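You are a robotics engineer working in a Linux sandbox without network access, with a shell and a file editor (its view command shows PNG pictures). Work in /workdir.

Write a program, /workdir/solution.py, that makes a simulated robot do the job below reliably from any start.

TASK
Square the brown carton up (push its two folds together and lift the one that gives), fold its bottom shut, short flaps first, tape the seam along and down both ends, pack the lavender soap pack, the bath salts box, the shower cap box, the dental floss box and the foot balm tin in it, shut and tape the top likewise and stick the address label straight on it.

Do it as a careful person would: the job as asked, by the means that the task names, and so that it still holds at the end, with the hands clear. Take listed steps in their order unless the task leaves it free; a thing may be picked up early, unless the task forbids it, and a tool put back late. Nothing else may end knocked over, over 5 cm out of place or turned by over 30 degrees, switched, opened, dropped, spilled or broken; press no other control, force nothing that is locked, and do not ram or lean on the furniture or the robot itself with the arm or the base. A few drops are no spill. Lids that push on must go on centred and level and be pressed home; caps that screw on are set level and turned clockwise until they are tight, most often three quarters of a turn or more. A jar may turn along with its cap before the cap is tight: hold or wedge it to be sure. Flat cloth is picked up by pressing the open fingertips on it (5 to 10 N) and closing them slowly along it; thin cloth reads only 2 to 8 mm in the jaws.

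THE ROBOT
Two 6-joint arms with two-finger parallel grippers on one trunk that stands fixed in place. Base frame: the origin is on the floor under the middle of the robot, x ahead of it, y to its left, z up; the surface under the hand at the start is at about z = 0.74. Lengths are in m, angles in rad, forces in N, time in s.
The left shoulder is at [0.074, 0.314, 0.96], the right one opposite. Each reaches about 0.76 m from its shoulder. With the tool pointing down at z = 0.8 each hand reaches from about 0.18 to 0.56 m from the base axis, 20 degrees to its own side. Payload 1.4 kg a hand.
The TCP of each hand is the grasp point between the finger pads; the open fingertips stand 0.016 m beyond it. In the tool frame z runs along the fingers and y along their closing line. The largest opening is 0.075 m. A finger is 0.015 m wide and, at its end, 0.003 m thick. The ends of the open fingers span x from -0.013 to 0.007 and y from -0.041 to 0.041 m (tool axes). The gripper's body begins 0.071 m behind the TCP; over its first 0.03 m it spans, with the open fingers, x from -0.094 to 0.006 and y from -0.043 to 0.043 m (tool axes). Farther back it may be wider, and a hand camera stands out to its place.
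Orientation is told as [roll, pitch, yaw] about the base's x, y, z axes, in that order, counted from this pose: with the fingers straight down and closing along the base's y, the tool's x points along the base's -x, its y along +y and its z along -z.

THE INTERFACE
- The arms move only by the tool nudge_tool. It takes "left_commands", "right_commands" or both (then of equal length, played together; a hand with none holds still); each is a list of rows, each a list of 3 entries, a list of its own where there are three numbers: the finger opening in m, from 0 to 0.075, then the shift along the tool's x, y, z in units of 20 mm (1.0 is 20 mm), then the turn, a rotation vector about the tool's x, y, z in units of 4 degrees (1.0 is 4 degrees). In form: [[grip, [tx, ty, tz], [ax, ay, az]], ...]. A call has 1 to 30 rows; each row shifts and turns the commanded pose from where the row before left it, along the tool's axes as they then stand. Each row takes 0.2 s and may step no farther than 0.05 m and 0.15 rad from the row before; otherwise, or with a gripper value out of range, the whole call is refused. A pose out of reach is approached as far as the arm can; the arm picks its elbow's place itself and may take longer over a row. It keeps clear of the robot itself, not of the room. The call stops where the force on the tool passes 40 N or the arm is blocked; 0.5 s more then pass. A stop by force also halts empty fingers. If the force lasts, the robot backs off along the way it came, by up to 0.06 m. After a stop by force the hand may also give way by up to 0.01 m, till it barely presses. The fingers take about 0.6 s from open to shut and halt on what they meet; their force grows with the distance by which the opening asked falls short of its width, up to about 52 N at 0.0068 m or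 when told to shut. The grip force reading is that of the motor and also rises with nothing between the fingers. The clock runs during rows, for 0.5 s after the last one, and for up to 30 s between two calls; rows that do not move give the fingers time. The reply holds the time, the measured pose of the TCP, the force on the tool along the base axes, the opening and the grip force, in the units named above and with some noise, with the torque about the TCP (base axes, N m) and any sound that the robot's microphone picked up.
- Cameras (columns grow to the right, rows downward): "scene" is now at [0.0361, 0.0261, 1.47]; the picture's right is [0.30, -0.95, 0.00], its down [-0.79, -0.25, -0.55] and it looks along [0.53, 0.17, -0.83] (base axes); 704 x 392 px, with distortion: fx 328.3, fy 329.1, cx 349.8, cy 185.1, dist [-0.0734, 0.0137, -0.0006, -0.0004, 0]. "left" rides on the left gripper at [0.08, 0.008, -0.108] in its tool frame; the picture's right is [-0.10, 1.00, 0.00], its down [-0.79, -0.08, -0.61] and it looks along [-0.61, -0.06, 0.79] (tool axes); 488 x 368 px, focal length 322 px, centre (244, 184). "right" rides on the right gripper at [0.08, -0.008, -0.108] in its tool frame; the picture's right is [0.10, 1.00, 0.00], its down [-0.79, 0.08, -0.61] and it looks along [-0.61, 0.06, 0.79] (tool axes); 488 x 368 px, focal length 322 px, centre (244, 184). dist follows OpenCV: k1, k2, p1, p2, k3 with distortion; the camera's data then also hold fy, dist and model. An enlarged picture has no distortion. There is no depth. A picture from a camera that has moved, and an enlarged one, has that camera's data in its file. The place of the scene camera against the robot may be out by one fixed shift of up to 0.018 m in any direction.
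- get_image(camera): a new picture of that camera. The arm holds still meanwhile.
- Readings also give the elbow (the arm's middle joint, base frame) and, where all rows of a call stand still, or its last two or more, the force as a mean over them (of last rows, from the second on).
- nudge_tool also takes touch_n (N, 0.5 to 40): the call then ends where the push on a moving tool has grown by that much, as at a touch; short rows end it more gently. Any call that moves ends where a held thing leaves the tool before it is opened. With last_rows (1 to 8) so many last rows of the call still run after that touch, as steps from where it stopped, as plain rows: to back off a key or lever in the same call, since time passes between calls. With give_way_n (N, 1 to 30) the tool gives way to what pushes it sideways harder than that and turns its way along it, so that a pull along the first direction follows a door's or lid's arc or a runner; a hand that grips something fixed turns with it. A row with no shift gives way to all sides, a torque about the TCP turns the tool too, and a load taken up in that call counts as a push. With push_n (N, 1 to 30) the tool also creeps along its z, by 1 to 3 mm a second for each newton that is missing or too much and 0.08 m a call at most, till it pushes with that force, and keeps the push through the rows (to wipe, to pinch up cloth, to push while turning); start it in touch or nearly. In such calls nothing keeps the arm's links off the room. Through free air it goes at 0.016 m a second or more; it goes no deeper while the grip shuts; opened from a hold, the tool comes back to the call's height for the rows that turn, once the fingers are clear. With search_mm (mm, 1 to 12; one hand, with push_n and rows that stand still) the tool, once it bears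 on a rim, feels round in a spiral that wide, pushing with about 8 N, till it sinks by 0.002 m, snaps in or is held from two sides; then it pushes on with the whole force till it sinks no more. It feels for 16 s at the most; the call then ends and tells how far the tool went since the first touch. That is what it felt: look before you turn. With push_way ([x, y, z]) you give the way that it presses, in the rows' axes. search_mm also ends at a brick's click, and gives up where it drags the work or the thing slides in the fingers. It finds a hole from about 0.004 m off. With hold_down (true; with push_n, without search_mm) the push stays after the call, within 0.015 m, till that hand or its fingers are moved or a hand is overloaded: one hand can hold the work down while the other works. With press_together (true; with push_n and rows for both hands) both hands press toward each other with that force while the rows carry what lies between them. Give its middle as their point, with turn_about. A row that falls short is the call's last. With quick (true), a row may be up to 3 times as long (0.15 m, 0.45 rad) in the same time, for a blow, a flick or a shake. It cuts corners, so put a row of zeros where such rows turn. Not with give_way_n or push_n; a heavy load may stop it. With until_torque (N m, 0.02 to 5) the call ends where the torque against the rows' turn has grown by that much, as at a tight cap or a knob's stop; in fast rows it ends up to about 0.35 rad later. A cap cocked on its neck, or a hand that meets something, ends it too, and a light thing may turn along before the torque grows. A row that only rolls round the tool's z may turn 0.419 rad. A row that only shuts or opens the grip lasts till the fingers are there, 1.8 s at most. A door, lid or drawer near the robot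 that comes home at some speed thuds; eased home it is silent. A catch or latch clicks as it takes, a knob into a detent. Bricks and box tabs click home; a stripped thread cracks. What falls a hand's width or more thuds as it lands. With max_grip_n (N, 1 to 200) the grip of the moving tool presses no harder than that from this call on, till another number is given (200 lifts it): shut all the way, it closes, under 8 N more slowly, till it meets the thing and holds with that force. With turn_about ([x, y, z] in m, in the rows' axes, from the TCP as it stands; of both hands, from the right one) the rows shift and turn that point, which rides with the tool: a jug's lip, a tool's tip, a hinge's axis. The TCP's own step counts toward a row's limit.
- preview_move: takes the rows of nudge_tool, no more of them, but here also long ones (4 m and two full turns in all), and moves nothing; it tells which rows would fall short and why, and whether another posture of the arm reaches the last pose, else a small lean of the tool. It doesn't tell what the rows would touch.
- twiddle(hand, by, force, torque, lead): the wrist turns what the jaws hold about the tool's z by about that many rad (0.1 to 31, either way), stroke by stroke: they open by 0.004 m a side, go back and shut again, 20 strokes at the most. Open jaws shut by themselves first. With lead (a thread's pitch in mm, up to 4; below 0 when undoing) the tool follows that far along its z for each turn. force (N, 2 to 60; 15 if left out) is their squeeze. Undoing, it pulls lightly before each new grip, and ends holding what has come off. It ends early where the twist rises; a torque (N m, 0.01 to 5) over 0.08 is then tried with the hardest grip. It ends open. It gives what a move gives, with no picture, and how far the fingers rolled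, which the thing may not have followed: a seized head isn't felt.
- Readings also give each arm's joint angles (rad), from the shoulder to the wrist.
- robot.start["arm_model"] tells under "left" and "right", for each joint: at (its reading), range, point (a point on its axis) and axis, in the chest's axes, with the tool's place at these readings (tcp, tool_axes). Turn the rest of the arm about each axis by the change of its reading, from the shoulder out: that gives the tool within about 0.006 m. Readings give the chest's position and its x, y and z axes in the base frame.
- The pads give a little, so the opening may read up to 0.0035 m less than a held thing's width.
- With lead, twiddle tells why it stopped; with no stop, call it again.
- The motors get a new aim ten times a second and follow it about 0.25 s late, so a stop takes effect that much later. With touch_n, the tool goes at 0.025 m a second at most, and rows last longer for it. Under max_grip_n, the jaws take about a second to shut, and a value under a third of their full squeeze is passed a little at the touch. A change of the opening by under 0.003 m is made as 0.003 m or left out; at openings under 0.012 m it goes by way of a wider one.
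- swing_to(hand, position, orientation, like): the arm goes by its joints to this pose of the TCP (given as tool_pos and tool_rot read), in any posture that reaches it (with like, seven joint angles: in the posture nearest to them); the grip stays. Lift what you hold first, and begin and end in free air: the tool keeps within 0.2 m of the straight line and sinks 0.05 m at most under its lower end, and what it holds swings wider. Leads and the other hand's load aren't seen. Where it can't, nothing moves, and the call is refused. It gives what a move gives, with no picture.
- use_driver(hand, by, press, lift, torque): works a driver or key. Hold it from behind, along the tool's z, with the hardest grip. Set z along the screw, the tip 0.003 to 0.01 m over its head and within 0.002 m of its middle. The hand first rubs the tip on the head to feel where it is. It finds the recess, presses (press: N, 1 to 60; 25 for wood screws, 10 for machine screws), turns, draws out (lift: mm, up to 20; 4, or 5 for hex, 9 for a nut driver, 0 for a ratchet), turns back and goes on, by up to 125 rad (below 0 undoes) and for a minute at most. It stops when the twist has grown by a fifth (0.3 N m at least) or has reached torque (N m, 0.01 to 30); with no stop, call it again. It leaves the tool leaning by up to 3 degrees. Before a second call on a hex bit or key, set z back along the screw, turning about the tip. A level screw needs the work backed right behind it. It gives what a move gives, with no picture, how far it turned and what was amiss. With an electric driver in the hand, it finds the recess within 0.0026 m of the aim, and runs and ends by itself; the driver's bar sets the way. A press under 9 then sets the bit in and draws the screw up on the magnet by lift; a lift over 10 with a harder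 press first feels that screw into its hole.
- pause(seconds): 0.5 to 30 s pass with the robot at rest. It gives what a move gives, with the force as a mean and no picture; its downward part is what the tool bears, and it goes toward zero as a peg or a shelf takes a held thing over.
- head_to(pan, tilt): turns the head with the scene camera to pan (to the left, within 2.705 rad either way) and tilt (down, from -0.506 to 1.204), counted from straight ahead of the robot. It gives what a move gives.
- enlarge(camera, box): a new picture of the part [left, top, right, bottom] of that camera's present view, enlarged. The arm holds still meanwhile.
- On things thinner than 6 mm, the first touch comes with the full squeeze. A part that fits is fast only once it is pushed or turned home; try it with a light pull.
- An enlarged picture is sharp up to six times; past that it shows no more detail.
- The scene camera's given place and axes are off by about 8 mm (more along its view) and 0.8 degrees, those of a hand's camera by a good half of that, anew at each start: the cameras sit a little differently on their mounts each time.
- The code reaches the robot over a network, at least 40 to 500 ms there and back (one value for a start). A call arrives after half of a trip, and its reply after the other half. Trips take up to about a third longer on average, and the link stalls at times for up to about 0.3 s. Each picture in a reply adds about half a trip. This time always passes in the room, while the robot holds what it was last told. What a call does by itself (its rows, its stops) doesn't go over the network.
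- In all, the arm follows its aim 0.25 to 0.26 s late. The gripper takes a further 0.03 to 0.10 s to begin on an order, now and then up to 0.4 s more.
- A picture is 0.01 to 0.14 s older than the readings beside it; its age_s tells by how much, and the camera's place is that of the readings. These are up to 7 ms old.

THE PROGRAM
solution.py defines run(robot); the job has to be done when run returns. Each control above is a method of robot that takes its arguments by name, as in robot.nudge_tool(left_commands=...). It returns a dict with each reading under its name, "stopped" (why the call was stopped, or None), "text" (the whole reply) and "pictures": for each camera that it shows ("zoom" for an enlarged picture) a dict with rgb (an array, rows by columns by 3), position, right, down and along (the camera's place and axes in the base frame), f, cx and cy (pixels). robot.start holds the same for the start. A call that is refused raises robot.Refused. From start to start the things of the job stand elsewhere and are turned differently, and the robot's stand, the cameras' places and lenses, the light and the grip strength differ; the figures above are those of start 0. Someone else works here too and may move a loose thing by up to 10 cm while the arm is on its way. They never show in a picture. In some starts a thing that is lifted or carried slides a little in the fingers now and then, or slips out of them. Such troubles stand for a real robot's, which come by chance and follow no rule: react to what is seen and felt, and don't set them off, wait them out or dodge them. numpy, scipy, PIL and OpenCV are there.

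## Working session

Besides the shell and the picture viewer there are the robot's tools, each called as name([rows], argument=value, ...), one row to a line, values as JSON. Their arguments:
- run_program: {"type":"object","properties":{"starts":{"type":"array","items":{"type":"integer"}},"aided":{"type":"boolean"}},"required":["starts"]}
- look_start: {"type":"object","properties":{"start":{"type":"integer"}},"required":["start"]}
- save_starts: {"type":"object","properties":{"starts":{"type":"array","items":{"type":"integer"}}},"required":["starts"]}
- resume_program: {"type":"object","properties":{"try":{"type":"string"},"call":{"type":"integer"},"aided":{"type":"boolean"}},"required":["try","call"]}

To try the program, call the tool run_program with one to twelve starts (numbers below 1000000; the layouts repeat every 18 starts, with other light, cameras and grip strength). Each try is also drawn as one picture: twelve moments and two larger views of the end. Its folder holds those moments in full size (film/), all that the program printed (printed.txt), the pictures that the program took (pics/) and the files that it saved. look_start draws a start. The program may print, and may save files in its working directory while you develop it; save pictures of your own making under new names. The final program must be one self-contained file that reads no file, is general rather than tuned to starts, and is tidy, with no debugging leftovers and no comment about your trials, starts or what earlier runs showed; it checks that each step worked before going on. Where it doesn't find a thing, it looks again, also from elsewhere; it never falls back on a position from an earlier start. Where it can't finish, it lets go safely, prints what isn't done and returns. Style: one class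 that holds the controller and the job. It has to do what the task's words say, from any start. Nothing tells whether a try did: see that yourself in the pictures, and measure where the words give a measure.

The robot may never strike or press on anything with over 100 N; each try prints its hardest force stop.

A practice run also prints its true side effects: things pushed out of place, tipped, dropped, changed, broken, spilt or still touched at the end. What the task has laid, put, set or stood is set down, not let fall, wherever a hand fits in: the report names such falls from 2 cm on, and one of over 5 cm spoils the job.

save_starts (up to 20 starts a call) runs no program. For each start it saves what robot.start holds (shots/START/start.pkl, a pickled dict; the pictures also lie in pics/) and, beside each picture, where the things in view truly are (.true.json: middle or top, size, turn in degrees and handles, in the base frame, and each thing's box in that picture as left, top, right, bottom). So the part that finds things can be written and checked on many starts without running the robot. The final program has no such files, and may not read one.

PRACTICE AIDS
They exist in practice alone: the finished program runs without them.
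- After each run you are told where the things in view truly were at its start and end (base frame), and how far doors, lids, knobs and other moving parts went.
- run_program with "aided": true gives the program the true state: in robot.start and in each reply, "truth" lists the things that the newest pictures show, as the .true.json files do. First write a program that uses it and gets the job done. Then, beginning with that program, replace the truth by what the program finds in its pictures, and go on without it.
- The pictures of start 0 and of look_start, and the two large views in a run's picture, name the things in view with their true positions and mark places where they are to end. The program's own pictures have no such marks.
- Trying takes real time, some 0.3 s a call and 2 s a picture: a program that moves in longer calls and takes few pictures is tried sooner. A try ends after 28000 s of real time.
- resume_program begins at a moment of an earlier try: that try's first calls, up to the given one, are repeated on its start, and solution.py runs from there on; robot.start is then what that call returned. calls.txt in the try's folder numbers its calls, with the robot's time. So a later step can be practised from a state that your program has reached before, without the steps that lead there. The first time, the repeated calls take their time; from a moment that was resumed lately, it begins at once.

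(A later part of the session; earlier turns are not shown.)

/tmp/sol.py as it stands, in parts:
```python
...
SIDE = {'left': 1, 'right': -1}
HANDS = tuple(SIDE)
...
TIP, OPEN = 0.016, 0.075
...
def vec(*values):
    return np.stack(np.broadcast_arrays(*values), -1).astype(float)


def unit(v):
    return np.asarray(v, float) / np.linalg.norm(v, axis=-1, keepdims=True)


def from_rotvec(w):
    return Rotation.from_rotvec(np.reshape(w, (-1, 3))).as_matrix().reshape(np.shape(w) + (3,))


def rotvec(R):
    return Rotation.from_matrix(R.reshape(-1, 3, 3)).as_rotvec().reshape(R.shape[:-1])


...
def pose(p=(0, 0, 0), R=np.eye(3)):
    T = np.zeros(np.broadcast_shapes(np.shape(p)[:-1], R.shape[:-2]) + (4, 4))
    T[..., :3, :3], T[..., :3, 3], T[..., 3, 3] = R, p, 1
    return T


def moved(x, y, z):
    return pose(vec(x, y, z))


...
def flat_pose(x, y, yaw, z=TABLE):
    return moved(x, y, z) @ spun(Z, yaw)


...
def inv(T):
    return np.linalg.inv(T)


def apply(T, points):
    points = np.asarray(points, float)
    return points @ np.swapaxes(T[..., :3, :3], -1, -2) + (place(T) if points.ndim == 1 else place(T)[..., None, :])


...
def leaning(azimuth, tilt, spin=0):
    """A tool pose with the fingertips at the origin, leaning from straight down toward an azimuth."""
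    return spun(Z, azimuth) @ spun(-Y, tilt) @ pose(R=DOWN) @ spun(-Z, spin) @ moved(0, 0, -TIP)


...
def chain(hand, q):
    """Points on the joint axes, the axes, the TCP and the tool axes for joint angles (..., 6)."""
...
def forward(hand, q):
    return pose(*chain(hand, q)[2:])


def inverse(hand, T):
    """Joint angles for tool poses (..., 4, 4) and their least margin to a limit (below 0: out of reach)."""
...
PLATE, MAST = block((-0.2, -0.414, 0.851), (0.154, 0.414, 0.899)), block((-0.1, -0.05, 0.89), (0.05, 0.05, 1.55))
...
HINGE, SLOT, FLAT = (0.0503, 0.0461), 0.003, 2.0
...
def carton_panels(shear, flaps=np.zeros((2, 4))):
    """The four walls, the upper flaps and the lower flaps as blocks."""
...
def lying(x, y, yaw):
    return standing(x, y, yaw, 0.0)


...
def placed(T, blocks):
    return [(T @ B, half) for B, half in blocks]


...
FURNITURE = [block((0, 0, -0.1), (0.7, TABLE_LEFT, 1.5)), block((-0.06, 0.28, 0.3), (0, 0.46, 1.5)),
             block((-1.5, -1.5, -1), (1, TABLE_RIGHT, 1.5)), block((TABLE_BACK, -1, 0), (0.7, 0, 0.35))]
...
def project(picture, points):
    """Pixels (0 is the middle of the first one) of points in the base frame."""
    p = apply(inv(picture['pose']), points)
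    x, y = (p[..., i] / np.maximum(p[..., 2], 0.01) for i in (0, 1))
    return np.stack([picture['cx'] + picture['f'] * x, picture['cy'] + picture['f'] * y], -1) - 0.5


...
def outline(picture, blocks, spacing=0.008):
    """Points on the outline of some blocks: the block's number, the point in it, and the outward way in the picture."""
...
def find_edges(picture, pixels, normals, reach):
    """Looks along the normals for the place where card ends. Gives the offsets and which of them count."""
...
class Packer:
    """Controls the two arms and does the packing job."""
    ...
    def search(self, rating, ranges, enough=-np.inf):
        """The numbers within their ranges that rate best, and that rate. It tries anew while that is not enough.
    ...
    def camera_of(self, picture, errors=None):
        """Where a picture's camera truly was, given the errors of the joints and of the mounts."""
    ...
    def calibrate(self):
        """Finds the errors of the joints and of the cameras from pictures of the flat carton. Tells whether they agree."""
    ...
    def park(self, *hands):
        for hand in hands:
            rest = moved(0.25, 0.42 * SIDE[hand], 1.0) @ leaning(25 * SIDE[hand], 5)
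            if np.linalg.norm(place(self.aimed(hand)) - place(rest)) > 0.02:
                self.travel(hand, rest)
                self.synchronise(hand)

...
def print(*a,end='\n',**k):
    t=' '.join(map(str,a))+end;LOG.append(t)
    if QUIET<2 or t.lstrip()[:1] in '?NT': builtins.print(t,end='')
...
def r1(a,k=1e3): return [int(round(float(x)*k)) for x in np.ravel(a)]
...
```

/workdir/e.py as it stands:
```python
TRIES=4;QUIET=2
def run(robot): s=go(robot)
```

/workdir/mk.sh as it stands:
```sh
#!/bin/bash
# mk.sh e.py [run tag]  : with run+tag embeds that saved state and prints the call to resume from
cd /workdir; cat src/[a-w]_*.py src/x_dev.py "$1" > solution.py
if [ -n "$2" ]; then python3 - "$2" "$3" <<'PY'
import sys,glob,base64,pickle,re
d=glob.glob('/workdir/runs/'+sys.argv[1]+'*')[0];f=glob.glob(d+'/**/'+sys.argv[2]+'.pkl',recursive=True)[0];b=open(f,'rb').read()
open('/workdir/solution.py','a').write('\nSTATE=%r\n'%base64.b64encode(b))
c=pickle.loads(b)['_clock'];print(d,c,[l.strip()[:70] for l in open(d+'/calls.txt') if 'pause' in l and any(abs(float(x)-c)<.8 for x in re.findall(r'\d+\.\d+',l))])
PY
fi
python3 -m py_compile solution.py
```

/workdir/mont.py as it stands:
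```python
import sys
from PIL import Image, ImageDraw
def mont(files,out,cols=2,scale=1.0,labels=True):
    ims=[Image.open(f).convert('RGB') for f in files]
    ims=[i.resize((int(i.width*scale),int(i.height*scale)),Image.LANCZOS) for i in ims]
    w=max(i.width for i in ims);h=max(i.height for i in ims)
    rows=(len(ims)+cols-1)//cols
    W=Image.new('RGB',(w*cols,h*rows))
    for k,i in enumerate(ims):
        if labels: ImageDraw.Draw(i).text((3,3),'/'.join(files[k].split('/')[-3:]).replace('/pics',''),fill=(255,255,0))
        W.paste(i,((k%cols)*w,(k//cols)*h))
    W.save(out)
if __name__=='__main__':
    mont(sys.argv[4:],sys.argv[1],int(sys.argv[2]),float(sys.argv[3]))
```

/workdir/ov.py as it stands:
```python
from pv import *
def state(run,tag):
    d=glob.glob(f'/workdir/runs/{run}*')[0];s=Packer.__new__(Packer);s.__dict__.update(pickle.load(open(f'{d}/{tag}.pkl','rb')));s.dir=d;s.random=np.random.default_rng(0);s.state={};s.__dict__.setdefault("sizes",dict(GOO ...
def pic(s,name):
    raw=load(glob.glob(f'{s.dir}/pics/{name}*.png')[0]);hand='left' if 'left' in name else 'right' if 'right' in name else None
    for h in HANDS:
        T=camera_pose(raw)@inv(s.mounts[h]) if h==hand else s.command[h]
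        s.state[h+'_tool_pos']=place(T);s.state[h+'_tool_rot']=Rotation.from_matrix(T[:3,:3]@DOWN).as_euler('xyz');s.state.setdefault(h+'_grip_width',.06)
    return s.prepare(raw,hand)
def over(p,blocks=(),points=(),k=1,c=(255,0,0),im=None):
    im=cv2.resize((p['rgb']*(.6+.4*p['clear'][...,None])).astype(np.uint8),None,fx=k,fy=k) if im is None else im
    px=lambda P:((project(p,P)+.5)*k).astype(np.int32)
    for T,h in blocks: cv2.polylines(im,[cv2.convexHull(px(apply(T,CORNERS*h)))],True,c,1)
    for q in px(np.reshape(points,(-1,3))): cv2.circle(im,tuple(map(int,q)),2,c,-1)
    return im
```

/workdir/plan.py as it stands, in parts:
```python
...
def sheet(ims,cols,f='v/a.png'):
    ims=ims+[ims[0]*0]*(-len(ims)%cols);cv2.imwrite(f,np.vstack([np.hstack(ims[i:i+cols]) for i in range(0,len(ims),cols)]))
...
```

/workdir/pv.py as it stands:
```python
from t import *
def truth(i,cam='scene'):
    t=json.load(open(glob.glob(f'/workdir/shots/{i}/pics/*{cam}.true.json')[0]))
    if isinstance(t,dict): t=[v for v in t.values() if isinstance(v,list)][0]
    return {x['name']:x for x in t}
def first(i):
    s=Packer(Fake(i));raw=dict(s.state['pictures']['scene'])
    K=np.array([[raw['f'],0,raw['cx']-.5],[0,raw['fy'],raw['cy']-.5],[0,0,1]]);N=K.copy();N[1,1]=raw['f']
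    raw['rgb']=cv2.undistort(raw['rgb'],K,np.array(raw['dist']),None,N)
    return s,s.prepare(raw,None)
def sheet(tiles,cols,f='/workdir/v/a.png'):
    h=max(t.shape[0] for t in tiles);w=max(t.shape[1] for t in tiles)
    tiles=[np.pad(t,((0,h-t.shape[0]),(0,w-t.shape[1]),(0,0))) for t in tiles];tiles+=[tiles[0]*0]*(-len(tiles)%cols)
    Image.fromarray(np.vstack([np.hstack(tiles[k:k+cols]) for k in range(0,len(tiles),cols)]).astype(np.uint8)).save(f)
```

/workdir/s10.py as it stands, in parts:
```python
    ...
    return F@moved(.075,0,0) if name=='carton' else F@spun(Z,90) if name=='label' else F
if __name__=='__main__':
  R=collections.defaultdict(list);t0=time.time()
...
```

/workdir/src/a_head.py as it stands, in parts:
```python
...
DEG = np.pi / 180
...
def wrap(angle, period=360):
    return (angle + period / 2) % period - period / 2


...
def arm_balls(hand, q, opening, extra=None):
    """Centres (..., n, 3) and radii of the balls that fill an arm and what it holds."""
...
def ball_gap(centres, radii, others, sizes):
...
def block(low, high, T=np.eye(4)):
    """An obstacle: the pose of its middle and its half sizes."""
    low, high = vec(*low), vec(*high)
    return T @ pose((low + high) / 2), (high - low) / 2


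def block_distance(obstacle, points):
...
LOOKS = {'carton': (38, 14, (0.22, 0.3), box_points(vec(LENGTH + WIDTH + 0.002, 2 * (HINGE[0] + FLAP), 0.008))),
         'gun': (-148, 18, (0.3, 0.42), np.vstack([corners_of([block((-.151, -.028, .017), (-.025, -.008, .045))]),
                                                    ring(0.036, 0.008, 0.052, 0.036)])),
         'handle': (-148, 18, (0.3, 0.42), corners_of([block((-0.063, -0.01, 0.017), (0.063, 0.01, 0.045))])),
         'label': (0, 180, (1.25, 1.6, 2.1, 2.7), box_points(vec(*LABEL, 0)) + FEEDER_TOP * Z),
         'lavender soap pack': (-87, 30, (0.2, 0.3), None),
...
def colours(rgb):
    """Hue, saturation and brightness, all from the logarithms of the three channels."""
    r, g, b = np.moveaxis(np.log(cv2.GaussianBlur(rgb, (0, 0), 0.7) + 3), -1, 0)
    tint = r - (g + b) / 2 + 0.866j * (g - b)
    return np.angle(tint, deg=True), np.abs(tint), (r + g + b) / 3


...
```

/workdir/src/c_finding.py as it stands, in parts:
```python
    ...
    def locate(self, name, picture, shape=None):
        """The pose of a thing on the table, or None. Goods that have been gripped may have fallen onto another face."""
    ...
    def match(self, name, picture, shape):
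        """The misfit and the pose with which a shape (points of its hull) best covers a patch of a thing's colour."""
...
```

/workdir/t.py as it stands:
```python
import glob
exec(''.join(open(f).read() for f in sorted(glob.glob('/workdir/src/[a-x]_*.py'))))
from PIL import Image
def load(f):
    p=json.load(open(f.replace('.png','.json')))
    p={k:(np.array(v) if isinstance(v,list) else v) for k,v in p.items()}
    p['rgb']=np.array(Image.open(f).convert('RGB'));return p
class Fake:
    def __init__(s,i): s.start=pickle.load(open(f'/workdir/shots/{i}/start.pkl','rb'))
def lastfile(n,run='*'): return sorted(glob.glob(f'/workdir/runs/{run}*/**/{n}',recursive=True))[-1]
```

```bash
cd /workdir && cat > cal6.py <<'E'
import os;os.environ['OMP_NUM_THREADS']='1'
from ov import *
import re,sys
G=Packer.calibrate.__globals__;G['QUIET']=2
def run(r):
    s=state('098_start0','s1');s.dir='/workdir/runs/'+r
    if os.path.exists(s.dir+'/s1.pkl'): s=state(r+'/','s1') if 0 else s;s.__dict__.update(pickle.load(open(s.dir+'/s1.pkl','rb')))
    else: return
    log=open(s.dir+'/log.txt').read()
    m=re.search(r'found carton s \[(.*?)\] \[(.*?)\]',log)
    if not m: return
    f,e=(np.array(eval(g),float) for g in m.groups());true=np.r_[(f[:2]-e[:2])/1e3,f[2]-e[2]]
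    names=sorted((os.path.basename(f)[:-4] for f in glob.glob(s.dir+'/pics/*.png') if not os.path.basename(f).startswith('000')))
    hs=[i for i,n in enumerate(names) if n[4:] in('left','right')][:12];names=names[hs[0]-1:hs[-1]+2]
    est=s.errors;s.lead={h:np.zeros(6) for h in HANDS};out=[];blocks=placed(lying(*true),carton_panels(FLAT));C=lying(*true)
    for n in names:
        s.errors={k:v*0 for k,v in est.items()};p=pic(s,n);read=p['pose'];s.errors=est
        T=C@inv(s.carton)@s.camera_of(p)
        for reach in(14,8,4,3,3):
            q={**p,'pose':T};nu,pts,no,px=outline(q,blocks);off,good=find_edges(q,px,no,reach)
            if good.sum()<20: break
            W=np.array([apply(blocks[a][0],b) for a,b in zip(nu[good],pts[good])]);tg=(px+no*off[:,None])[good];no=no[good]
            res=lambda x:((project({**p,'pose':T@pose(x[:3],from_rotvec(x[3:]))},W)-tg)*no).sum(1)
            fit=least_squares(lambda x:np.r_[res(x),x*30],np.zeros(6),loss='cauchy',f_scale=max(.7,reach/5));T=T@pose(fit.x[:3],from_rotvec(fit.x[3:]))
        else:
            rr=fit.fun[:-6];ok=np.abs(rr)<1.5;J=np.array([(res(np.eye(6)[i]*1e-5)-res(np.zeros(6)))/1e-5 for i in range(6)]).T[ok]
            out.append(dict(run=r,hand=p['hand'],q=p.get('joints'),given=p['given'],read=read,true=T,H=J.T@J,n=ok.sum(),bad=1-ok.mean(),rms=rr[ok].std(),C=C))
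    pickle.dump(out,open(f'/tmp/c6_{r}.pkl','wb'));builtins.print(r,len(out),[int(o['n']) for o in out],np.round(np.mean([o['rms'] for o in out]),2),flush=True)
for r in sys.argv[1:]: run(r)
E
ls -d runs/09[89]_* | xargs -n1 basename | xargs -P2 -n4 python3 cal6.py 2>&1 | cut -c1-120
```

```text
098_start0 14 [206, 97, 106, 108, 94, 111, 69, 108, 105, 118, 103, 120, 81, 206] 0.24
099_start11 14 [204, 98, 138, 83, 78, 116, 111, 118, 77, 83, 81, 105, 78, 204] 0.25
098_start1 14 [205, 101, 98, 143, 101, 125, 117, 87, 134, 62, 107, 99, 73, 205] 0.28
099_start12 14 [202, 90, 97, 106, 107, 100, 67, 135, 119, 122, 117, 112, 72, 202] 0.26
098_start3 14 [201, 98, 131, 135, 102, 123, 105, 83, 104, 92, 65, 89, 114, 202] 0.29
099_start13 14 [199, 109, 77, 78, 110, 96, 133, 92, 99, 94, 106, 106, 102, 198] 0.26
099_start14 14 [202, 77, 83, 77, 67, 105, 104, 115, 96, 90, 92, 110, 133, 203] 0.27
099_start5 14 [201, 128, 90, 93, 120, 100, 104, 97, 98, 96, 77, 68, 74, 201] 0.31
099_start15 14 [203, 73, 83, 69, 110, 86, 77, 123, 112, 117, 104, 95, 79, 205] 0.29
099_start7 14 [197, 87, 72, 81, 121, 87, 73, 77, 74, 112, 117, 101, 65, 198] 0.27
099_start2 14 [141, 46, 58, 84, 64, 90, 52, 109, 86, 83, 90, 83, 107, 134] 0.29
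099_start8 14 [167, 84, 85, 82, 114, 67, 96, 98, 105, 131, 139, 82, 76, 167] 0.27
099_start9 14 [198, 76, 83, 81, 94, 94, 71, 108, 79, 117, 115, 74, 74, 201] 0.28
099_start4 14 [197, 91, 78, 73, 69, 93, 65, 101, 84, 93, 111, 96, 57, 201] 0.22
```

```bash
cd /workdir && cat > cal7.py <<'E'
import os;os.environ['OMP_NUM_THREADS']='1'
from pv import *
from scipy.optimize import minimize
D=[pickle.load(open(f,'rb')) for f in sorted(glob.glob('/tmp/c6_*.pkl'))]
def log6(T): return np.r_[T[:3,3],rotvec(T[:3,:3])]
def torques(hand,q):
    P,A,tcp,R=chain(hand,q);ms=[(1.2,(P[1]+P[2])/2,2),(1.0,(P[2]+P[3])/2,3),(.4,(P[3]+P[4])/2,4),(.4,P[4],5),(.75,tcp+R@vec(-.034,0,-.10),6)]
    return np.array([sum(np.cross(A[j],c-P[j])@(-9.81*m*Z) for m,c,n in ms if j<n) for j in range(6)])
R_=[]
for d in D:
    rows=[];prev={h:inverse(h,moved(0.25,0.42*SIDE[h],1.0)@leaning(25*SIDE[h],5))[0] for h in HANDS}
    for o in d:
        if not o['hand']: continue
        h,q=o['hand'],o['q'];cam=lambda q:forward(h,q)@o['given']
        o['J']=np.array([log6(inv(o['read'])@cam(q+1e-5*e))/1e-5 for e in np.eye(6)]).T
        o['Jc']=np.array([log6(inv(o['read'])@o['C']@pose(1e-5*e[:3],from_rotvec(1e-5*e[3:]))@inv(o['C'])@o['read'])/1e-5 for e in np.eye(6)]).T
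        o['y']=log6(inv(o['read'])@o['true']);o['tau']=torques(h,q);o['dir']=np.tanh((q-prev[h])/.02);prev[h]=q;o['N']=np.linalg.inv(o['H']+np.eye(6)*100);rows.append(o)
    R_.append(rows)
def feats(o,names):
    return [dict(tau=o['tau'],sgn=np.tanh(o['tau']/T0),dir=o['dir'],q=o['q']-1.5*np.array([0,0,1,0,1,0]),sin=np.sin(o['q']),cos=np.cos(o['q']))[n] for n in names]
T0=.03
def system(rows,shared,own,s):
    n=len(rows);K=np.zeros((6*n,6*n));Jc=np.vstack([o['Jc'] for o in rows]);K+=Jc*vec(.0007,.0007,.0003,.001,.001,.007)**2@Jc.T
    for h in HANDS:
        m=np.repeat([o['hand']==h for o in rows],6)[:,None]
        J=np.vstack([o['J'] for o in rows])*m;K+=J*s[:6]**2@J.T;M=np.vstack([np.eye(6)]*n)*m;K+=M*np.repeat(s[6:8],3)**2@M.T
        for k,nm in enumerate(own):
            J=np.vstack([o['J']*feats(o,[nm])[0] for o in rows])*m;K+=J*s[15+6*k:21+6*k]**2@J.T
    for i,o in enumerate(rows): K[6*i:6*i+6,6*i:6*i+6]+=o['N']*s[14]**2+o['J']*s[8:14]**2@o['J'].T
    X=np.vstack([np.hstack([o['J']*f for f in feats(o,shared)]+[np.zeros((6,1))]) for o in rows])
    return K,X,np.concatenate([o['y'] for o in rows])
def fit(shared,own=()):
    def nll(l,show=False):
        s=np.exp(l);A=b=c=0
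        for rows in R_:
            K,X,y=system(rows,shared,own,s);L=np.linalg.cholesky(K);X=np.linalg.solve(L,X);y=np.linalg.solve(L,y);A=A+X.T@X;b=b+X.T@y;c+=y@y+2*np.log(np.diag(L)).sum()
        A=A+np.eye(len(b))/.1**2;w=np.linalg.solve(A,b)
        if show: builtins.print(shared,own,'nll',round((c-w@b)/2),'off',r1(s[:6]),'mount',r1(s[6:8]),'noise',r1(s[8:14]),'px',round(s[14],2),'own',r1(s[15:]),'\n  w',[r1(a) for a in w[:-1].reshape(-1,6)],flush=True)
        return (c-w@b+np.linalg.slogdet(A)[1])/2
    l=np.log(np.r_[[.02]*6,.004,.008,[.004]*6,.6,[.005]*6*len(own)]);r=minimize(nll,l,method='L-BFGS-B',options=dict(maxiter=18,eps=1e-4));nll(r.x,True)
if __name__=='__main__':
    import sys
    for a in sys.argv[1:]: fit(*[[x for x in p.split(',') if x] for p in a.split(':')])
E
time (echo ": tau,sgn,dir dir tau,dir" | xargs -P2 -n1 python3 cal7.py)
```

```text
[] [] nll -4452 off [16, 8, 18, 43, 20, 40] mount [5, 5] noise [3, 1, 4, 3, 3, 1] px 2.39 own [] 
  w []
['tau', 'sgn', 'dir'] () nll -4526 off [16, 6, 12, 36, 20, 40] mount [5, 5] noise [0, 4, 2, 1, 3, 2] px 2.5 own [] 
  w [[0, 0, 2, 2, -3, 34], [0, 0, -11, 2, 1, -1], [-3, 0, 0, 0, 0, -1]]
['dir'] () nll -4502 off [16, 9, 18, 42, 20, 40] mount [5, 5] noise [0, 2, 4, 2, 3, 2] px 2.41 own [] 
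  w [[-3, 0, 0, -1, 0, -1]]
['tau', 'dir'] () nll -4516 off [16, 6, 13, 37, 20, 40] mount [5, 5] noise [0, 4, 2, 1, 3, 2] px 2.52 own [] 
  w [[0, 0, 0, 7, 2, 1], [-3, 0, 0, 0, 0, -1]]
real	0m5.862s
user	0m10.021s
sys	0m0.206s
```

```bash
cd /workdir && cat > cal8.py <<'E'
from cal7 import *
def solve(d,rows,arm,mean,scene,car,px=2.5):
    A=np.diag(1/np.r_[car,scene,arm,arm]**2);b=A@np.r_[np.zeros(9),mean,mean];k=[0,1,5]
    for o in d:
        J=np.zeros((6,33));y=log6(inv(o['read'])@o['true'])
        J[:,:3]=-np.array([log6(inv(o['read'])@o['C']@pose(1e-5*e[:3],from_rotvec(1e-5*e[3:]))@inv(o['C'])@o['read'])/1e-5 for e in np.eye(6)]).T@np.array([np.r_[o['C'][:3,:3].T@v[:3],o['C'][:3,:3].T@v[3:]] for v in np.eye(6)[k]]).T
        N=np.linalg.inv(o['H']+np.eye(6)*100)*px**2
        if o['hand']:
            i=9+12*HANDS.index(o['hand']);J[:,i:i+6]=o['J'];J[:,i+6:i+12]=np.eye(6);y=y+o['J'][:,0]*.003*o['dir'][0];N=N+o['J']*NZ**2@o['J'].T
        else: R=o['read'][:3,:3].T;J[:3,3:6]=R;J[3:,6:9]=R;N=N*2
        W=np.linalg.inv(N);A+=J.T@W@J;b+=J.T@W@y
    return np.linalg.solve(A,b),np.linalg.inv(A)
def tips(x,C):
    out=[]
    for h in HANDS:
        i=9+12*HANDS.index(h)
        for T in(moved(*C[:2,3],.76)@leaning(0,25),moved(*C[:2,3],.85)@leaning(-60*SIDE[h],30,60),moved(*C[:2,3],.85)@leaning(0,10,-70)):
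            q=inverse(h,T)[0];out.append(apply(forward(h,q+x[i:i+6]),Z*TIP)-apply(forward(h,q),Z*TIP)-vec(x[0],x[1],0))
    return np.array(out)
good=np.r_[.016,.008,.012,.038,.02,.04,[.005]*3,[.005]*3];m0=np.zeros(12);m1=m0.copy();m1[2]=-.012
old=np.r_[[.015]*3,[.025]*3,[.004]*3,[.008]*3];sc=np.r_[[.01]*3,[.012]*3];sc2=np.r_[[.008]*3,[.008]*3]
for NZ in(np.zeros(6),vec(1,3,3,3,3,2)*1e-3):
  T=[solve(d,r,good,m1,np.full(6,.03),[.0007,.0007,.007])[0] for d,r in zip(D,R_)]
  builtins.print('scene true rms',r1(np.sqrt(np.mean(np.square(T),0))[3:9]),'mean',r1(np.mean(T,0)[3:]))
  for tag,a in(('old',(old,m0,sc)),('new',(good,m1,sc2))):
    S=[solve(d,r,*a,[.03,.03,.05]) for d,r in zip(D,R_)];E=np.array([tips(x,d[0]['C'])-tips(t,d[0]['C']) for (x,_),t,d in zip(S,T,D)])
    x,V=S[0];Jt=np.array([tips(np.eye(33)[i]*1e-4,D[0][0]['C'])/1e-4 for i in range(33)])
    builtins.print(tag,'carton err',r1([np.hypot(*x[:2]) for x,_ in S]),'tip rms',r1(np.sqrt((E**2).mean((0,1))),1e4),'post',r1(np.sqrt(np.einsum('iab,ij,jab->ab',Jt,V,Jt)).mean(0),1e4))
E
python3 cal8.py
```

```text
scene true rms [8, 7, 6, 9, 10, 13] mean [-2, 0, -2, -2, -4, -1, -5, 6, 3, 7, -1, -31, 0, -1, -1, -1, 2, 2, -4, 3, 5, 7, 3, -9, -2, 1, 2, -1, 1, 0]
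old carton err [9, 4, 4, 5, 4, 8, 9, 20, 19, 10, 20, 6, 8, 14] tip rms [19, 18, 32] post [5, 5, 7]
new carton err [9, 4, 4, 5, 4, 8, 9, 20, 18, 11, 19, 6, 8, 14] tip rms [19, 19, 30] post [5, 5, 7]
scene true rms [7, 6, 6, 9, 10, 9] mean [-1, 0, -2, -2, -4, 1, -5, 6, 0, 10, 1, -31, 1, -1, 0, -1, 0, 1, -5, 4, -2, 10, 3, -13, -1, 0, 3, -1, 0, 0]
old carton err [7, 2, 4, 6, 3, 10, 8, 10, 14, 5, 14, 4, 7, 9] tip rms [16, 15, 32] post [11, 11, 16]
new carton err [6, 2, 3, 7, 3, 10, 6, 10, 11, 4, 12, 3, 7, 8] tip rms [16, 14, 27] post [10, 11, 16]
```

```bash
cd /workdir; head -12 runs/099_start10/log.txt | cut -c1-200; sed -n 8,22p runs/099_start10/calls.txt | tr '\n' ';'; python3 mont.py v/a.png 3 0.6 $(ls runs/099_start10/film/* | head -3)
```

```text
# 0 finding the things t=0 cpu=0
!room [555, 52] [-2, 91]
found carton s [370, -204, -95] [3, -5, 0] 10
!cal [100, 102, 101, 72, 97, 75, 102, 101, 100] [368, -196] -95.3 [-3, 3, 0, 0, 2, 7, 2, 19, 18, 37, 38, -8, 0, 1, 1, -4, 3, 3, -7, -8, -1, 3, -13, 58, 4, -2, -6, -7, -3, 3]
found carton s [368, -198, -95] [0, 1, 0] 8
!cal [100, 100, 101, 99, 99, 92, 101, 100, 94, 100] [364, -197] -95.3 [-7, 2, 1, 0, 2, 7, -16, 25, 25, 62, 25, -24, 0, -6, -1, 4, 1, 3, -11, -2, 8, -2, -17, 50, 2, 1, -9, -6, 1, 6]
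found carton s [363, -200, -95] [-4, -1, 0] 8
~ [194, -69, 16, -7, 154, -180]?desync right [970, -826, 148, -74, 1081, -1077]
~ [163, -67, 12, -5, 147, -171]?desync right [815, -798, 108, -50, 1026, -1024]
~ [161, -65, 12, -5, 146, -170]?desync right [807, -780, 108, -51, 1023, -1020]
? step 0 the right arm does not follow its command look_round:1061 calibrate:1223 travel:898
8 11.6 s head_to;9 11.8 s get_image;10 12.3 s enlarge;11 12.8 s enlarge;12 19.3 s nudge_tool;13 19.6 s get_image;14 22.6 s nudge_tool;15 22.8 s get_image;16 25.2 s nudge_tool;17 25.4 s get_image;18 29.8 s nudge_tool;19 30.1 s get_image;20 33.2 s nudge_tool;21 33.5 s get_image;22 36.2 s nudge_tool;
```

View /workdir/v/a.png

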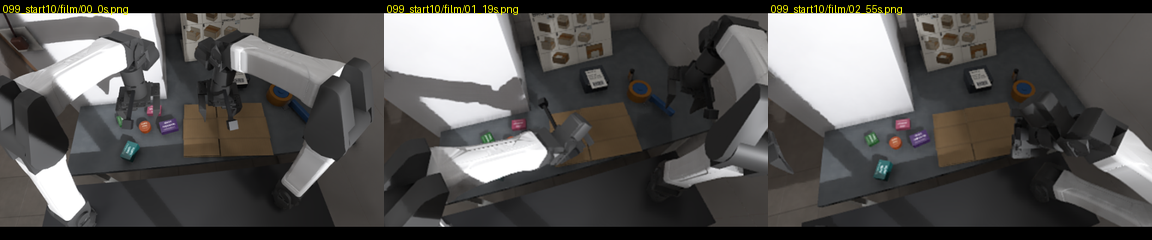

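```bash
cd /workdir && ls runs/099_start10/film/ | tr '\n' ' '; grep -n swing_to runs/099_start10/calls.txt | cut -d: -f2 | awk '{printf "%s@%s ",$1,$2}'; cat > m11.py <<'E'
from ov import *
s=state('098_start0','s1');s.dir='/workdir/runs/099_start10';s.errors={'scene':np.zeros(6),'left':np.zeros(12),'right':np.zeros(12)};s.lead={h:np.zeros(6) for h in HANDS}
import re
s.table=flat_pose(.555,.052,-2);s.room['furniture']=placed(s.table,FURNITURE);T=[]
for f in sorted(glob.glob(s.dir+'/pics/*left.png'))[1:7]:
    p=pic(s,os.path.basename(f)[:-4]);C=s.locate('carton',p);builtins.print(C is not None,round(s.misfit,3),end='; ');T.append(cv2.resize(over(p,placed(lying(.368,-.199,-95),carton_panels(FLAT)[:1])),None,fx=.42,fy=.42))
sheet(T,6)
E
python3 - <<'E'
import os;exec(open('/workdir/m11.py').read())
E
```

```text
00_0s.png 01_19s.png 02_55s.png 03_88s.png 04_117s.png 05_145s.png 06_192s.png 07_232s.png 08_274s.png 09_347s.png 10_451s.png 11_497s.png 2@3.9 4@7.9 25@42.4 39@72.1 56@105.3 70@133.9 87@166.1 94@179.8 96@182.3 98@184.2 103@190.4 124@221.6 126@228.2 128@230.2 130@232.1 135@241.7 156@274.7 171@308.2 188@340.0 202@375.1 219@405.3 234@443.4 259@483.3 263@492.3 265@494.3 267@496.3 False 0.084; False 0.083; False 0.067; False 0.139; False 0.083; True 0.049; 
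```

View /workdir/v/a.png

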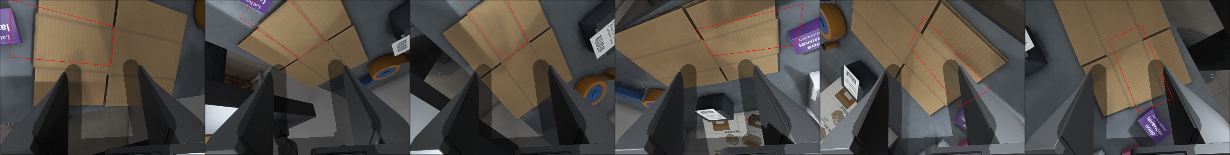

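```bash
cd /workdir && grep -n "^def fit_hull" -A26 src/a_head.py | cut -d- -f2-; grep -n "^LOOKS" -A3 src/a_head.py | cut -c1-200; cat > m12.py <<'E'
exec(open('/workdir/m11.py').read().split('for f in')[0])
for f in sorted(glob.glob(s.dir+'/pics/*left.png'))[1:7]:
    p=pic(s,os.path.basename(f)[:-4]);m,C=s.match('carton',p,LOOKS['carton'][3]);h,sa,_=colours(p['rgb']);hue,sp,lv,sh=LOOKS['carton']
    k=(np.abs(wrap(h-hue))<sp)&(sa>lv[0])&(sa<.78);q=dict(p);q['rgb']=p['rgb'].copy();q['rgb'][k,2]=255
    T.append(cv2.resize(over(q,[block(sh.min(0),sh.max(0),C)]),None,fx=.42,fy=.42));builtins.print(round(m,3),np.median(h[k]).round(),np.median(sa[k]).round(2),end='; ')
sheet(T,6)
E
python3 - <<'E'
import os;exec(open('/workdir/m12.py').read())
E
```

```text
511:def fit_hull(picture, pixels, shape):
    """The pose on the table at which a convex shape covers some pixels, the misfit, and the share in plain view."""
    top, eye, ways = TABLE + shape[:, 2].max(), place(picture['pose']), ring(0, 0, 0, 1, 48)
    reach = on_level(picture, pixels, top) @ ways.T
    ends = pixels[reach.argmax(0)]
    outward = unit(project(picture, on_level(picture, ends, top) + 0.002 * ways) - ends)
    plain = sample(picture['clear'], ends[:, None] + outward[:, None] * vec(2, 4)[:, None]).min(1) > 0.99
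    spots = np.tile(np.r_[on_level(picture, pixels, top).mean(0)[:2], 0], (360, 1))
    levers = np.column_stack([ways[:, :2], np.ones(48)])
    for scale in (1, 0.02, 0.008, 0.004, 0.002):
        points = apply(flat_pose(spots[:, 0], spots[:, 1], np.arange(360) - 180), shape) - eye
        miss = reach.max(0) - ((eye + points * (top - eye[2]) / points[..., 2:]) @ ways.T).max(1) - spots[:, 2:]
        weights = np.where(plain | (miss > 0), 1, 0.002) / (1 + (miss / scale) ** 2)
        normal = np.einsum('ni,ij,ik->njk', weights, levers, levers) + np.diag([0.01, 0.01, 12])
        spots += np.linalg.solve(normal, ((weights * miss) @ levers - 12 * spots * Z)[..., None])[..., 0]
    misfit = (np.minimum(np.abs(miss), 0.03) * (plain | (miss > 0))).sum(1) / max(plain.sum(), 1) + np.abs(spots[:, 2]) / 2
    best = misfit.argmin()
    return flat_pose(*spots[best, :2], best - 180), misfit[best], plain.mean()


def camera_pose(picture):
    axes = Rotation.from_matrix(np.column_stack([picture[k] for k in ('right', 'down', 'along')])).as_matrix()
    return pose(picture['position'], axes)


def project(picture, points):
    """Pixels (0 is the middle of the first one) of points in the base frame."""
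490:LOOKS = {'carton': (38, 14, (0.22, 0.3), box_points(vec(LENGTH + WIDTH + 0.002, 2 * (HINGE[0] + FLAP), 0.008))),
491-         'gun': (-148, 18, (0.3, 0.42), np.vstack([corners_of([block((-.151, -.028, .017), (-.025, -.008, .045))]),
492-                                                    ring(0.036, 0.008, 0.052, 0.036)])),
493-         'handle': (-148, 18, (0.3, 0.42), corners_of([block((-0.063, -0.01, 0.017), (0.063, 0.01, 0.045))])),
0.084 38.0 0.42; 0.083 38.0 0.41; 0.067 38.0 0.42; 0.139 38.0 0.42; 0.083 38.0 0.42; 0.049 38.0 0.42; 
```

View /workdir/v/a.png

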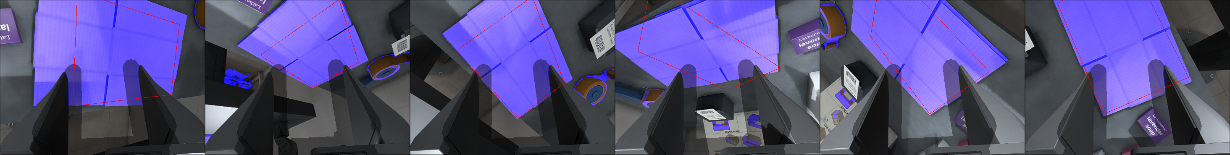

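```bash
cd /workdir && cat > e_probe.py <<'E'
def run(robot):
    s=Packer(robot);s.park(*HANDS);R=np.random.default_rng(int(abs(s.state['clock'])*1e3));out=[]
    def row(A,B):
        d=inv(A)@B;return [.05,(d[:3,3]/.02).tolist(),(rotvec(d[:3,:3])/(4*DEG)).tolist()]
    for hand in HANDS:
        home=s.command[hand];n=0
        while n<260:
            T=moved(R.uniform(.12,.36),SIDE[hand]*R.uniform(-.15,.55),R.uniform(.75,1.15))@leaning(R.uniform(-180,180),R.uniform(0,70),R.uniform(-180,180))
            q,m=inverse(hand,T);U=moved(.07,0,.05)@T;u,m2=inverse(hand,U)
            if min(m,m2)<.08: continue
            def gap(q):
                c,r=arm_balls(hand,q,.05);return min(min((block_distance(o,c[...,4:,:])-r[4:]).min() for o in s.room['robot']+[block((0,SIDE[hand]*.3-.05,.89),(.12,SIDE[hand]*.3+.05,1.01))]),ball_gap(c[...,14:,:],r[14:],c[...,:8,:],r[:8]).min())
            if not -.025<gap(q)<.04 or gap(u)<.035: continue
            way=[forward(hand,x) for x in np.linspace(inverse(hand,home)[0],u,7)]+[T]
            if gap(np.linspace(inverse(hand,home)[0],u,12))<.03: continue
            n+=1
            try: t=robot.preview_move(**{hand+'_commands':[row(a,b) for a,b in zip(way,way[1:])]})['text']
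            except robot.Refused as e: t='refused '+str(e)
            out.append((hand,q,u,t))
    pickle.dump(out,open('probe.pkl','wb'))
E
./mk.sh e_probe.py; grep -n "^def card_map" -A8 src/a_head.py | cut -d- -f2-;  grep -n "^def rim_of" -A6 src/a_head.py | cut -d- -f2-; grep -n "^def sample" -A8 src/a_head.py | cut -d- -f2-; grep -n "^def project" -A5 src/a_head.py | cut -d- -f2-
```

```text
593:def card_map(rgb):
    """How much each pixel looks like brown card, from 0 to 1."""
    r, g, b = np.moveaxis(cv2.GaussianBlur(rgb, (0, 0), 0.6), -1, 0)
    total = r + g + b + 6
    warmth = (r - b) / total
    hue = (g - b) / np.maximum(r - b, 1)
    return (np.clip((warmth - 0.05) / 0.07, 0, 1) * np.clip((0.36 - warmth) / 0.05, 0, 1)
            * np.clip((0.33 - np.abs(hue - 0.55)) / 0.1, 0, 1)).astype(np.float32)

295:def rim_of(T, half):
    """Points on the edges of a block."""
    steps = np.linspace(-1, 1, 5)
    grid = vec(steps[:, None, None], steps[:, None], steps).reshape(-1, 3)
    return apply(T, grid[(np.abs(grid) == 1).sum(1) > 1] * half)


553:def sample(image, pixels, outside=0):
    pixels = np.asarray(pixels, np.float32)
    return cv2.remap(image, pixels[..., 0], pixels[..., 1], cv2.INTER_LINEAR, borderValue=[outside] * 4)


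def silhouette(picture, blocks, scale=1):
    mask = np.zeros(np.array(picture['rgb'].shape[:2]) * scale, np.uint8)
    for T, half in blocks:
        corners = (project(picture, apply(T, CORNERS * half)) + 0.5) * scale - 0.5
536:def project(picture, points):
    """Pixels (0 is the middle of the first one) of points in the base frame."""
    p = apply(inv(picture['pose']), points)
    x, y = (p[..., i] / np.maximum(p[..., 2], 0.01) for i in (0, 1))
    return np.stack([picture['cx'] + picture['f'] * x, picture['cy'] + picture['f'] * y], -1) - 0.5
```

run_program(starts=[15])

```text
start 15: the program ran to its end; ended at 38 s after 524 calls; force stops 0; side effects: none; picture: runs/100_start15/film.png
truly, at the start (base frame, m): lavender soap pack middle [0.405, 0.323, 0.754], turned 75.0 degrees; brown carton inside top [0.468, 0.061, 0.818], turned -107.0 degrees; bath salts box middle [0.492, 0.264, 0.759], turned -71.0 degrees; shower cap box middle [0.582, 0.262, 0.751], turned -70.0 degrees; dental floss box middle [0.609, 0.453, 0.75], turned 93.0 degrees; foot balm tin middle [0.516, 0.367, 0.752], turned -170.0 degrees; address label middle [0.768, -0.033, 0.815], turned -59.0 degrees; brown carton back bottom flap middle [0.383, -0.07, 0.751], turned to 0.0 degrees (shut 90.0, open 0.0); brown carton front bottom flap middle [0.426, 0.074, 0.742], turned to 0.0 degrees (shut 90.0, open 0.0); brown carton left bottom flap middle [0.439, 0.107, 0.748], turned to 0.0 degrees (shut 90.0, open 0.0); brown carton back wall middle [0.468, -0.095, 0.751], turned to 178.0 degrees (shut 90.0, open 0.0); brown carton left wall middle [0.521, 0.082, 0.748], turned to 2.0 degrees (shut 90.0, open 0.0); brown carton back top flap middle [0.553,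 -0.12, 0.751], turned to 0.0 degrees (shut 90.0, open 0.0); brown carton front top flap middle [0.596, 0.024, 0.742], turned to 0.0 degrees (shut 90.0, open 0.0); brown carton left top flap middle [0.602, 0.058, 0.748], turned to 0.0 degrees (shut 90.0, open 0.0)
truly, at the end (base frame, m): lavender soap pack middle [0.405, 0.323, 0.754], turned 75.0 degrees; brown carton inside top [0.468, 0.061, 0.818], turned -107.0 degrees; bath salts box middle [0.492, 0.264, 0.759], turned -71.0 degrees; shower cap box middle [0.582, 0.262, 0.751], turned -70.0 degrees; dental floss box middle [0.609, 0.453, 0.75], turned 93.0 degrees; foot balm tin middle [0.516, 0.367, 0.752], turned -170.0 degrees; address label middle [0.768, -0.033, 0.815], turned -59.0 degrees; blue tape gun middle [0.541, -0.314, 0.769], turned 19.0 degrees; brown carton left bottom flap middle [0.439, 0.107, 0.748], turned to 0.0 degrees (shut 90.0, open 0.0)
truly, parts that move: brown carton back bottom flap turns from 90 (shut) to 0 (open) degrees: 0 at the start, 0 to 0 on the way, 0 at the end; brown carton front bottom flap turns from 90 (shut) to 0 (open) degrees: 0 at the start, 0 to 0 on the way, 0 at the end; brown carton left bottom flap turns from 90 (shut) to 0 (open) degrees: 0 at the start, 0 to 0 on the way, 0 at the end; brown carton back wall turns from 90 (shut) to 0 (open) degrees: 178 at the start, 178 to 178 on the way, 178 at the end; brown carton left wall turns from 90 (shut) to 0 (open) degrees: 2 at the start, 2 to 2 on the way, 2 at the end; brown carton back top flap turns from 90 (shut) to 0 (open) degrees: 0 at the start, 0 to 0 on the way, 0 at the end; brown carton front top flap turns from 90 (shut) to 0 (open) degrees: 0 at the start, 0 to 0 on the way, 0 at the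 end; brown carton left top flap turns from 90 (shut) to 0 (open) degrees: 0 at the start, 0 to 0 on the way, 0 at the end
```

```bash
cd /workdir; cat > m13.py <<'E'
from pv import *
import re,collections
D=pickle.load(open(glob.glob('runs/100_start15/**/probe.pkl',recursive=True)[0],'rb'))
C=collections.Counter(re.sub(r'-?\d+\.?\d*','#',t)[:330] for *_,t in D)
for t,n in C.most_common(5): builtins.print(n,t)
builtins.print([t for *_,t in D if 'short' in t][3][:600])
E
python3 m13.py
```

```text
387 every row is in reach
38 left hand would fall short: row # (row #: the arm would meet the robot's body; short by # m and # rad; no clear posture reaches the last pose from here; it does with the tool turned by [#, #, #] rad about the base axes)
33 right hand would fall short: row # (row #: the arm would meet the robot's body; short by # m and # rad; no clear posture reaches the last pose from here)
32 left hand would fall short: row # (row #: the arm would meet the robot's body; short by # m and # rad; no clear posture reaches the last pose from here)
30 right hand would fall short: row # (row #: the arm would meet the robot's body; short by # m and # rad; no clear posture reaches the last pose from here; it does with the tool turned by [#, #, #] rad about the base axes)
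left hand would fall short: row 7 (row 7: the arm would meet the robot's body; short by 0.011 m and 0.0 rad; no clear posture reaches the last pose from here; it does with the tool turned by [0.0, 0.262, 0.0] rad about the base axes)
```

```bash
cd /workdir && cat > m14.py <<'E'
from pv import *
import re
from scipy.optimize import differential_evolution
D=pickle.load(open(glob.glob('runs/100_start15/**/probe.pkl',recursive=True)[0],'rb'))
S=[]
for h,q,u,t in D:
    m=re.search(r'row (\d+): the arm.*?short by ([\d.]+) m',t)
    if m and m.group(1)!='7': builtins.print('early',h,r1(u,100));continue
    c,r=arm_balls(h,q,.05);c=c*vec(1,SIDE[h],1);S.append((c,float(m.group(2)) if m else 0))
c=np.array([a for a,_ in S]);sh=np.array([b for _,b in S]);bad=sh>0
old=block((-.2,-.41,.855),(.15,.41,.895))
g=lambda o,i=slice(4,None):(block_distance(o,c[:,i])-r[i]).min(1)
P,M,B,Sf=g(old),g(MAST),g(block((0,.25,.89),(.12,.35,1.01))),ball_gap(c[:,14:],r[14:],c[:,:8],r[:8])
builtins.print('plate')
for lo in range(-25,40,5):
    k=(P>=lo/1e3)&(P<lo/1e3+.005)&(np.minimum(B,Sf)>.03)&(M>.03);builtins.print(lo,f'{bad[k].sum()}/{k.sum()}',end='  ')
for nm,G_ in(('base',B),('self',Sf),('mast',M)):
  builtins.print('\n',nm)
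  for lo in range(-25,40,5):
    k=(G_>=lo/1e3)&(G_<lo/1e3+.005)&(P>.02);builtins.print(lo,f'{bad[k].sum()}/{k.sum()}',end='  ')
builtins.print()
for i in np.flatnonzero(bad&(P>0)):
    j=4+(block_distance(old,c[i,4:])-r[4:]).argmin();builtins.print(r1([P[i],B[i],Sf[i],sh[i]]),j,r1(c[i,j]),end=' | ')
E
python3 m14.py | sed 's/, /,/g' | cut -c1-2200
```

```text
plate
-25 2/2  -20 10/14  -15 8/12  -10 11/16  -5 6/15  0 3/12  5 11/21  10 11/24  15 6/26  20 4/22  25 3/25  30 1/29  35 1/32  
 base
-25 1/1  -20 1/1  -15 1/2  -10 2/4  -5 3/8  0 2/6  5 3/14  10 0/6  15 0/8  20 1/11  25 0/14  30 0/13  35 0/10  
 self
-25 1/1  -20 1/1  -15 1/1  -10 1/2  -5 0/0  0 0/0  5 0/1  10 0/3  15 0/2  20 0/3  25 0/4  30 1/7  35 2/6  
 mast
-25 0/2  -20 0/1  -15 0/4  -10 0/4  -5 0/3  0 0/3  5 0/6  10 0/7  15 0/3  20 0/6  25 0/12  30 0/6  35 0/8  
[7,80,96,76] 43 [162,427,859] | [18,70,86,7] 17 [188,399,858] | [22,-10,-7,11] 40 [163,338,917] | [118,6,-18,18] 53 [212,386,1000] | [26,-19,39,30] 40 [109,224,925] | [18,-20,53,24] 53 [141,248,917] | [25,66,62,8] 53 [173,412,839] | [5,-14,59,28] 28 [167,417,853] | [9,80,95,34] 32 [169,158,861] | [14,208,91,31] 26 [177,-74,845] | [23,59,102,7] 41 [186,342,858] | [21,0,53,19] 53 [159,215,918] | [0,13,65,24] 41 [160,287,904] | [2,46,93,47] 27 [152,305,838] | [14,20,41,5] 32 [174,318,899] | [75,-2,-14,18] 53 [193,330,962] | [15,69,85,38] 18 [169,410,836] | [1,3,52,20] 53 [141,296,900] | [19,202,93,13] 50 [176,-105,857] | [7,159,104,12] 17 [117,55,922] | [16,70,85,63] 41 [176,390,843] | [47,0,32,8] 38 [202,355,859] | [13,214,87,6] 45 [172,-100,900] | [13,97,96,22] 52 [168,44,856] | [10,38,86,19] 17 [172,115,835] | [9,168,82,22] 41 [172,1,858] | [6,30,78,4] 45 [162,326,906] | [6,65,102,24] 28 [169,404,859] | [1,214,86,21] 17 [107,-59,916] | [48,5,60,15]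 31 [146,283,956] | [20,24,84,41] 9 [185,242,946] | [34,-20,43,35] 21 [198,255,904] | [61,-8,35,8] 28 [182,390,962] | [8,73,97,19] 29 [157,429,893] | [12,44,90,22] 51 [167,325,852] | [33,200,94,8] 32 [191,-34,841] | [28,178,89,11] 35 [184,39,847] | [27,77,107,58] 22 [159,450,849] | [15,43,68,7] 9 [203,364,914] | [18,61,95,11] 17 [174,411,924] | [6,168,105,4] 31 [163,-52,909] | [6,151,107,27] 27 [171,-48,858] | [15,-22,15,19] 51 [116,430,878] | [10,47,72,20] 24 [174,417,882] | [5,122,100,42] 21 [168,39,847] | [28,7,45,4] 53 [148,332,927] | [13,-16,18,30] 40 [156,306,911] | [34,-1,-21,23] 40 [103,246,933] | [2,33,97,24] 28 [165,331,883] | [38,61,107,5] 26 [195,389,828] | [21,-7,58,18] 20 [186,393,895] | [10,99,97,20] 17 [110,117,925] | [6,-5,80,11] 17 [135,292,921] | [20,121,100,41] 18 [172,112,919] | [27,205,86,12] 17 [182,-12,930] | [22,59,88,11] 38 [177,364,853] | [10,1,33,9] 45 [170,263,898] | [9,41,105,42] 17 [156,378,827] | [5,182,97,15] 45 [165,48,883] | [11,63,95,16] 17 [147,139,926] | [0,26,103,20] 26 [159,423,887] | [18,-5,18,19] 53 [164,310,913] | [43,71,74,20] 17 [211,299,911] | [17,67,91,15] 32 [154,436,881] | [11,35,106,31] 27 [176,232,853] | [20,180,105,4] 14 [184,-34,935] | [43,108,85,8] 17 [213,161,898] 
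```

```bash
cd /workdir && cat > m15.py <<'E'
from pv import *
import re
D=pickle.load(open(glob.glob('runs/100_start15/**/probe.pkl',recursive=True)[0],'rb'))
Q=[];kind=[]
for h,q,u,t in D:
    m=re.search(r'short by ([\d.]+) m',t);T=forward(h,q)
    if m: T=pose(unit(vec(.07,0,.05))*float(m.group(1)))@T
    q=inverse(h,T)[0];c,r=arm_balls(h,q,.05);Q.append((c*vec(1,SIDE[h],1),T,SIDE[h]));kind.append(bool(m))
c=np.array([a[0] for a in Q]);T=np.array([a[1] for a in Q]);sd=np.array([a[2] for a in Q]);b=np.array(kind)
old=block((-.2,-.41,.855),(.15,.41,.895));base=block((0,.25,.89),(.12,.35,1.01))
gp=block_distance(old,c)-r;gb=block_distance(base,c)-r;gs=ball_gap(c[:,14:],r[14:],c[:,:8],r[:8])
m=np.minimum(np.minimum(gp[:,4:].min(1),gb[:,4:].min(1)),gs)
builtins.print('boundary',r1(np.percentile(m[b],[0,10,25,50,75,90,97,100])),'free',r1(np.percentile(m[~b],[0,3,10,25])))
j=4+gp[:,4:].argmin(1);P=gp[:,4:].min(1)
for lo,hi in((4,10),(10,14),(14,17),(17,18),(18,20),(20,28),(28,54)):
    k=(j>=lo)&(j<hi)&(P<=m+.005);builtins.print(lo,hi,'stop',sorted(r1(P[k&b]))[::2],'free',sorted(r1(P[k&~b]))[:8])
k=(P>m+.005);builtins.print('base/self stop',sorted(r1(m[k&b])),'free',sorted(r1(m[k&~b]))[:12])
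for i in np.flatnonzero(b&(m>.04)): builtins.print(r1([m[i]]),j[i],r1(c[i,j[i]]),end=' | ')
E
python3 m15.py | sed 's/, /,/g' | cut -c1-1500
```

```text
boundary [-18,-3,4,14,24,31,40,54] free [-21,-14,-2,10]
4 10 stop [21] free [-1,29,33,34,44]
10 14 stop [-12,5] free [-16,-11,-2,-2,4,13,15,17]
14 17 stop [24] free [11,13,20]
17 18 stop [-2,0,3,6,10,11,14,18,20,22,28,50] free [-21,-20,-18,-15,-14,-13,-9,-9]
18 20 stop [] free [44]
20 28 stop [18,21,28] free [14,20,21,23,27,41,42,43]
28 54 stop [-17,-12,-8,-4,1,2,3,4,5,8,8,10,10,12,13,14,14,16,18,18,19,19,20,21,22,24,26,27,27,28,29,29,31,31,33,36,38,39,42] free [-19,-17,-15,-14,-12,-12,-11,-11]
base/self stop [-18,-10,-6,-4,-3,-3,-3,-2,-2,-1,0,3,4,6,7,7,8,9,10,11,19] free [-18,-16,-14,-10,-8,-6,-6,-4,-4,-2,-1,-1]
[42] 53 [189,367,829] | [40] 26 [200,389,831] | [42] 45 [199,103,839] | [54] 32 [208,221,829] | [50] 17 [219,161,902] | 
```

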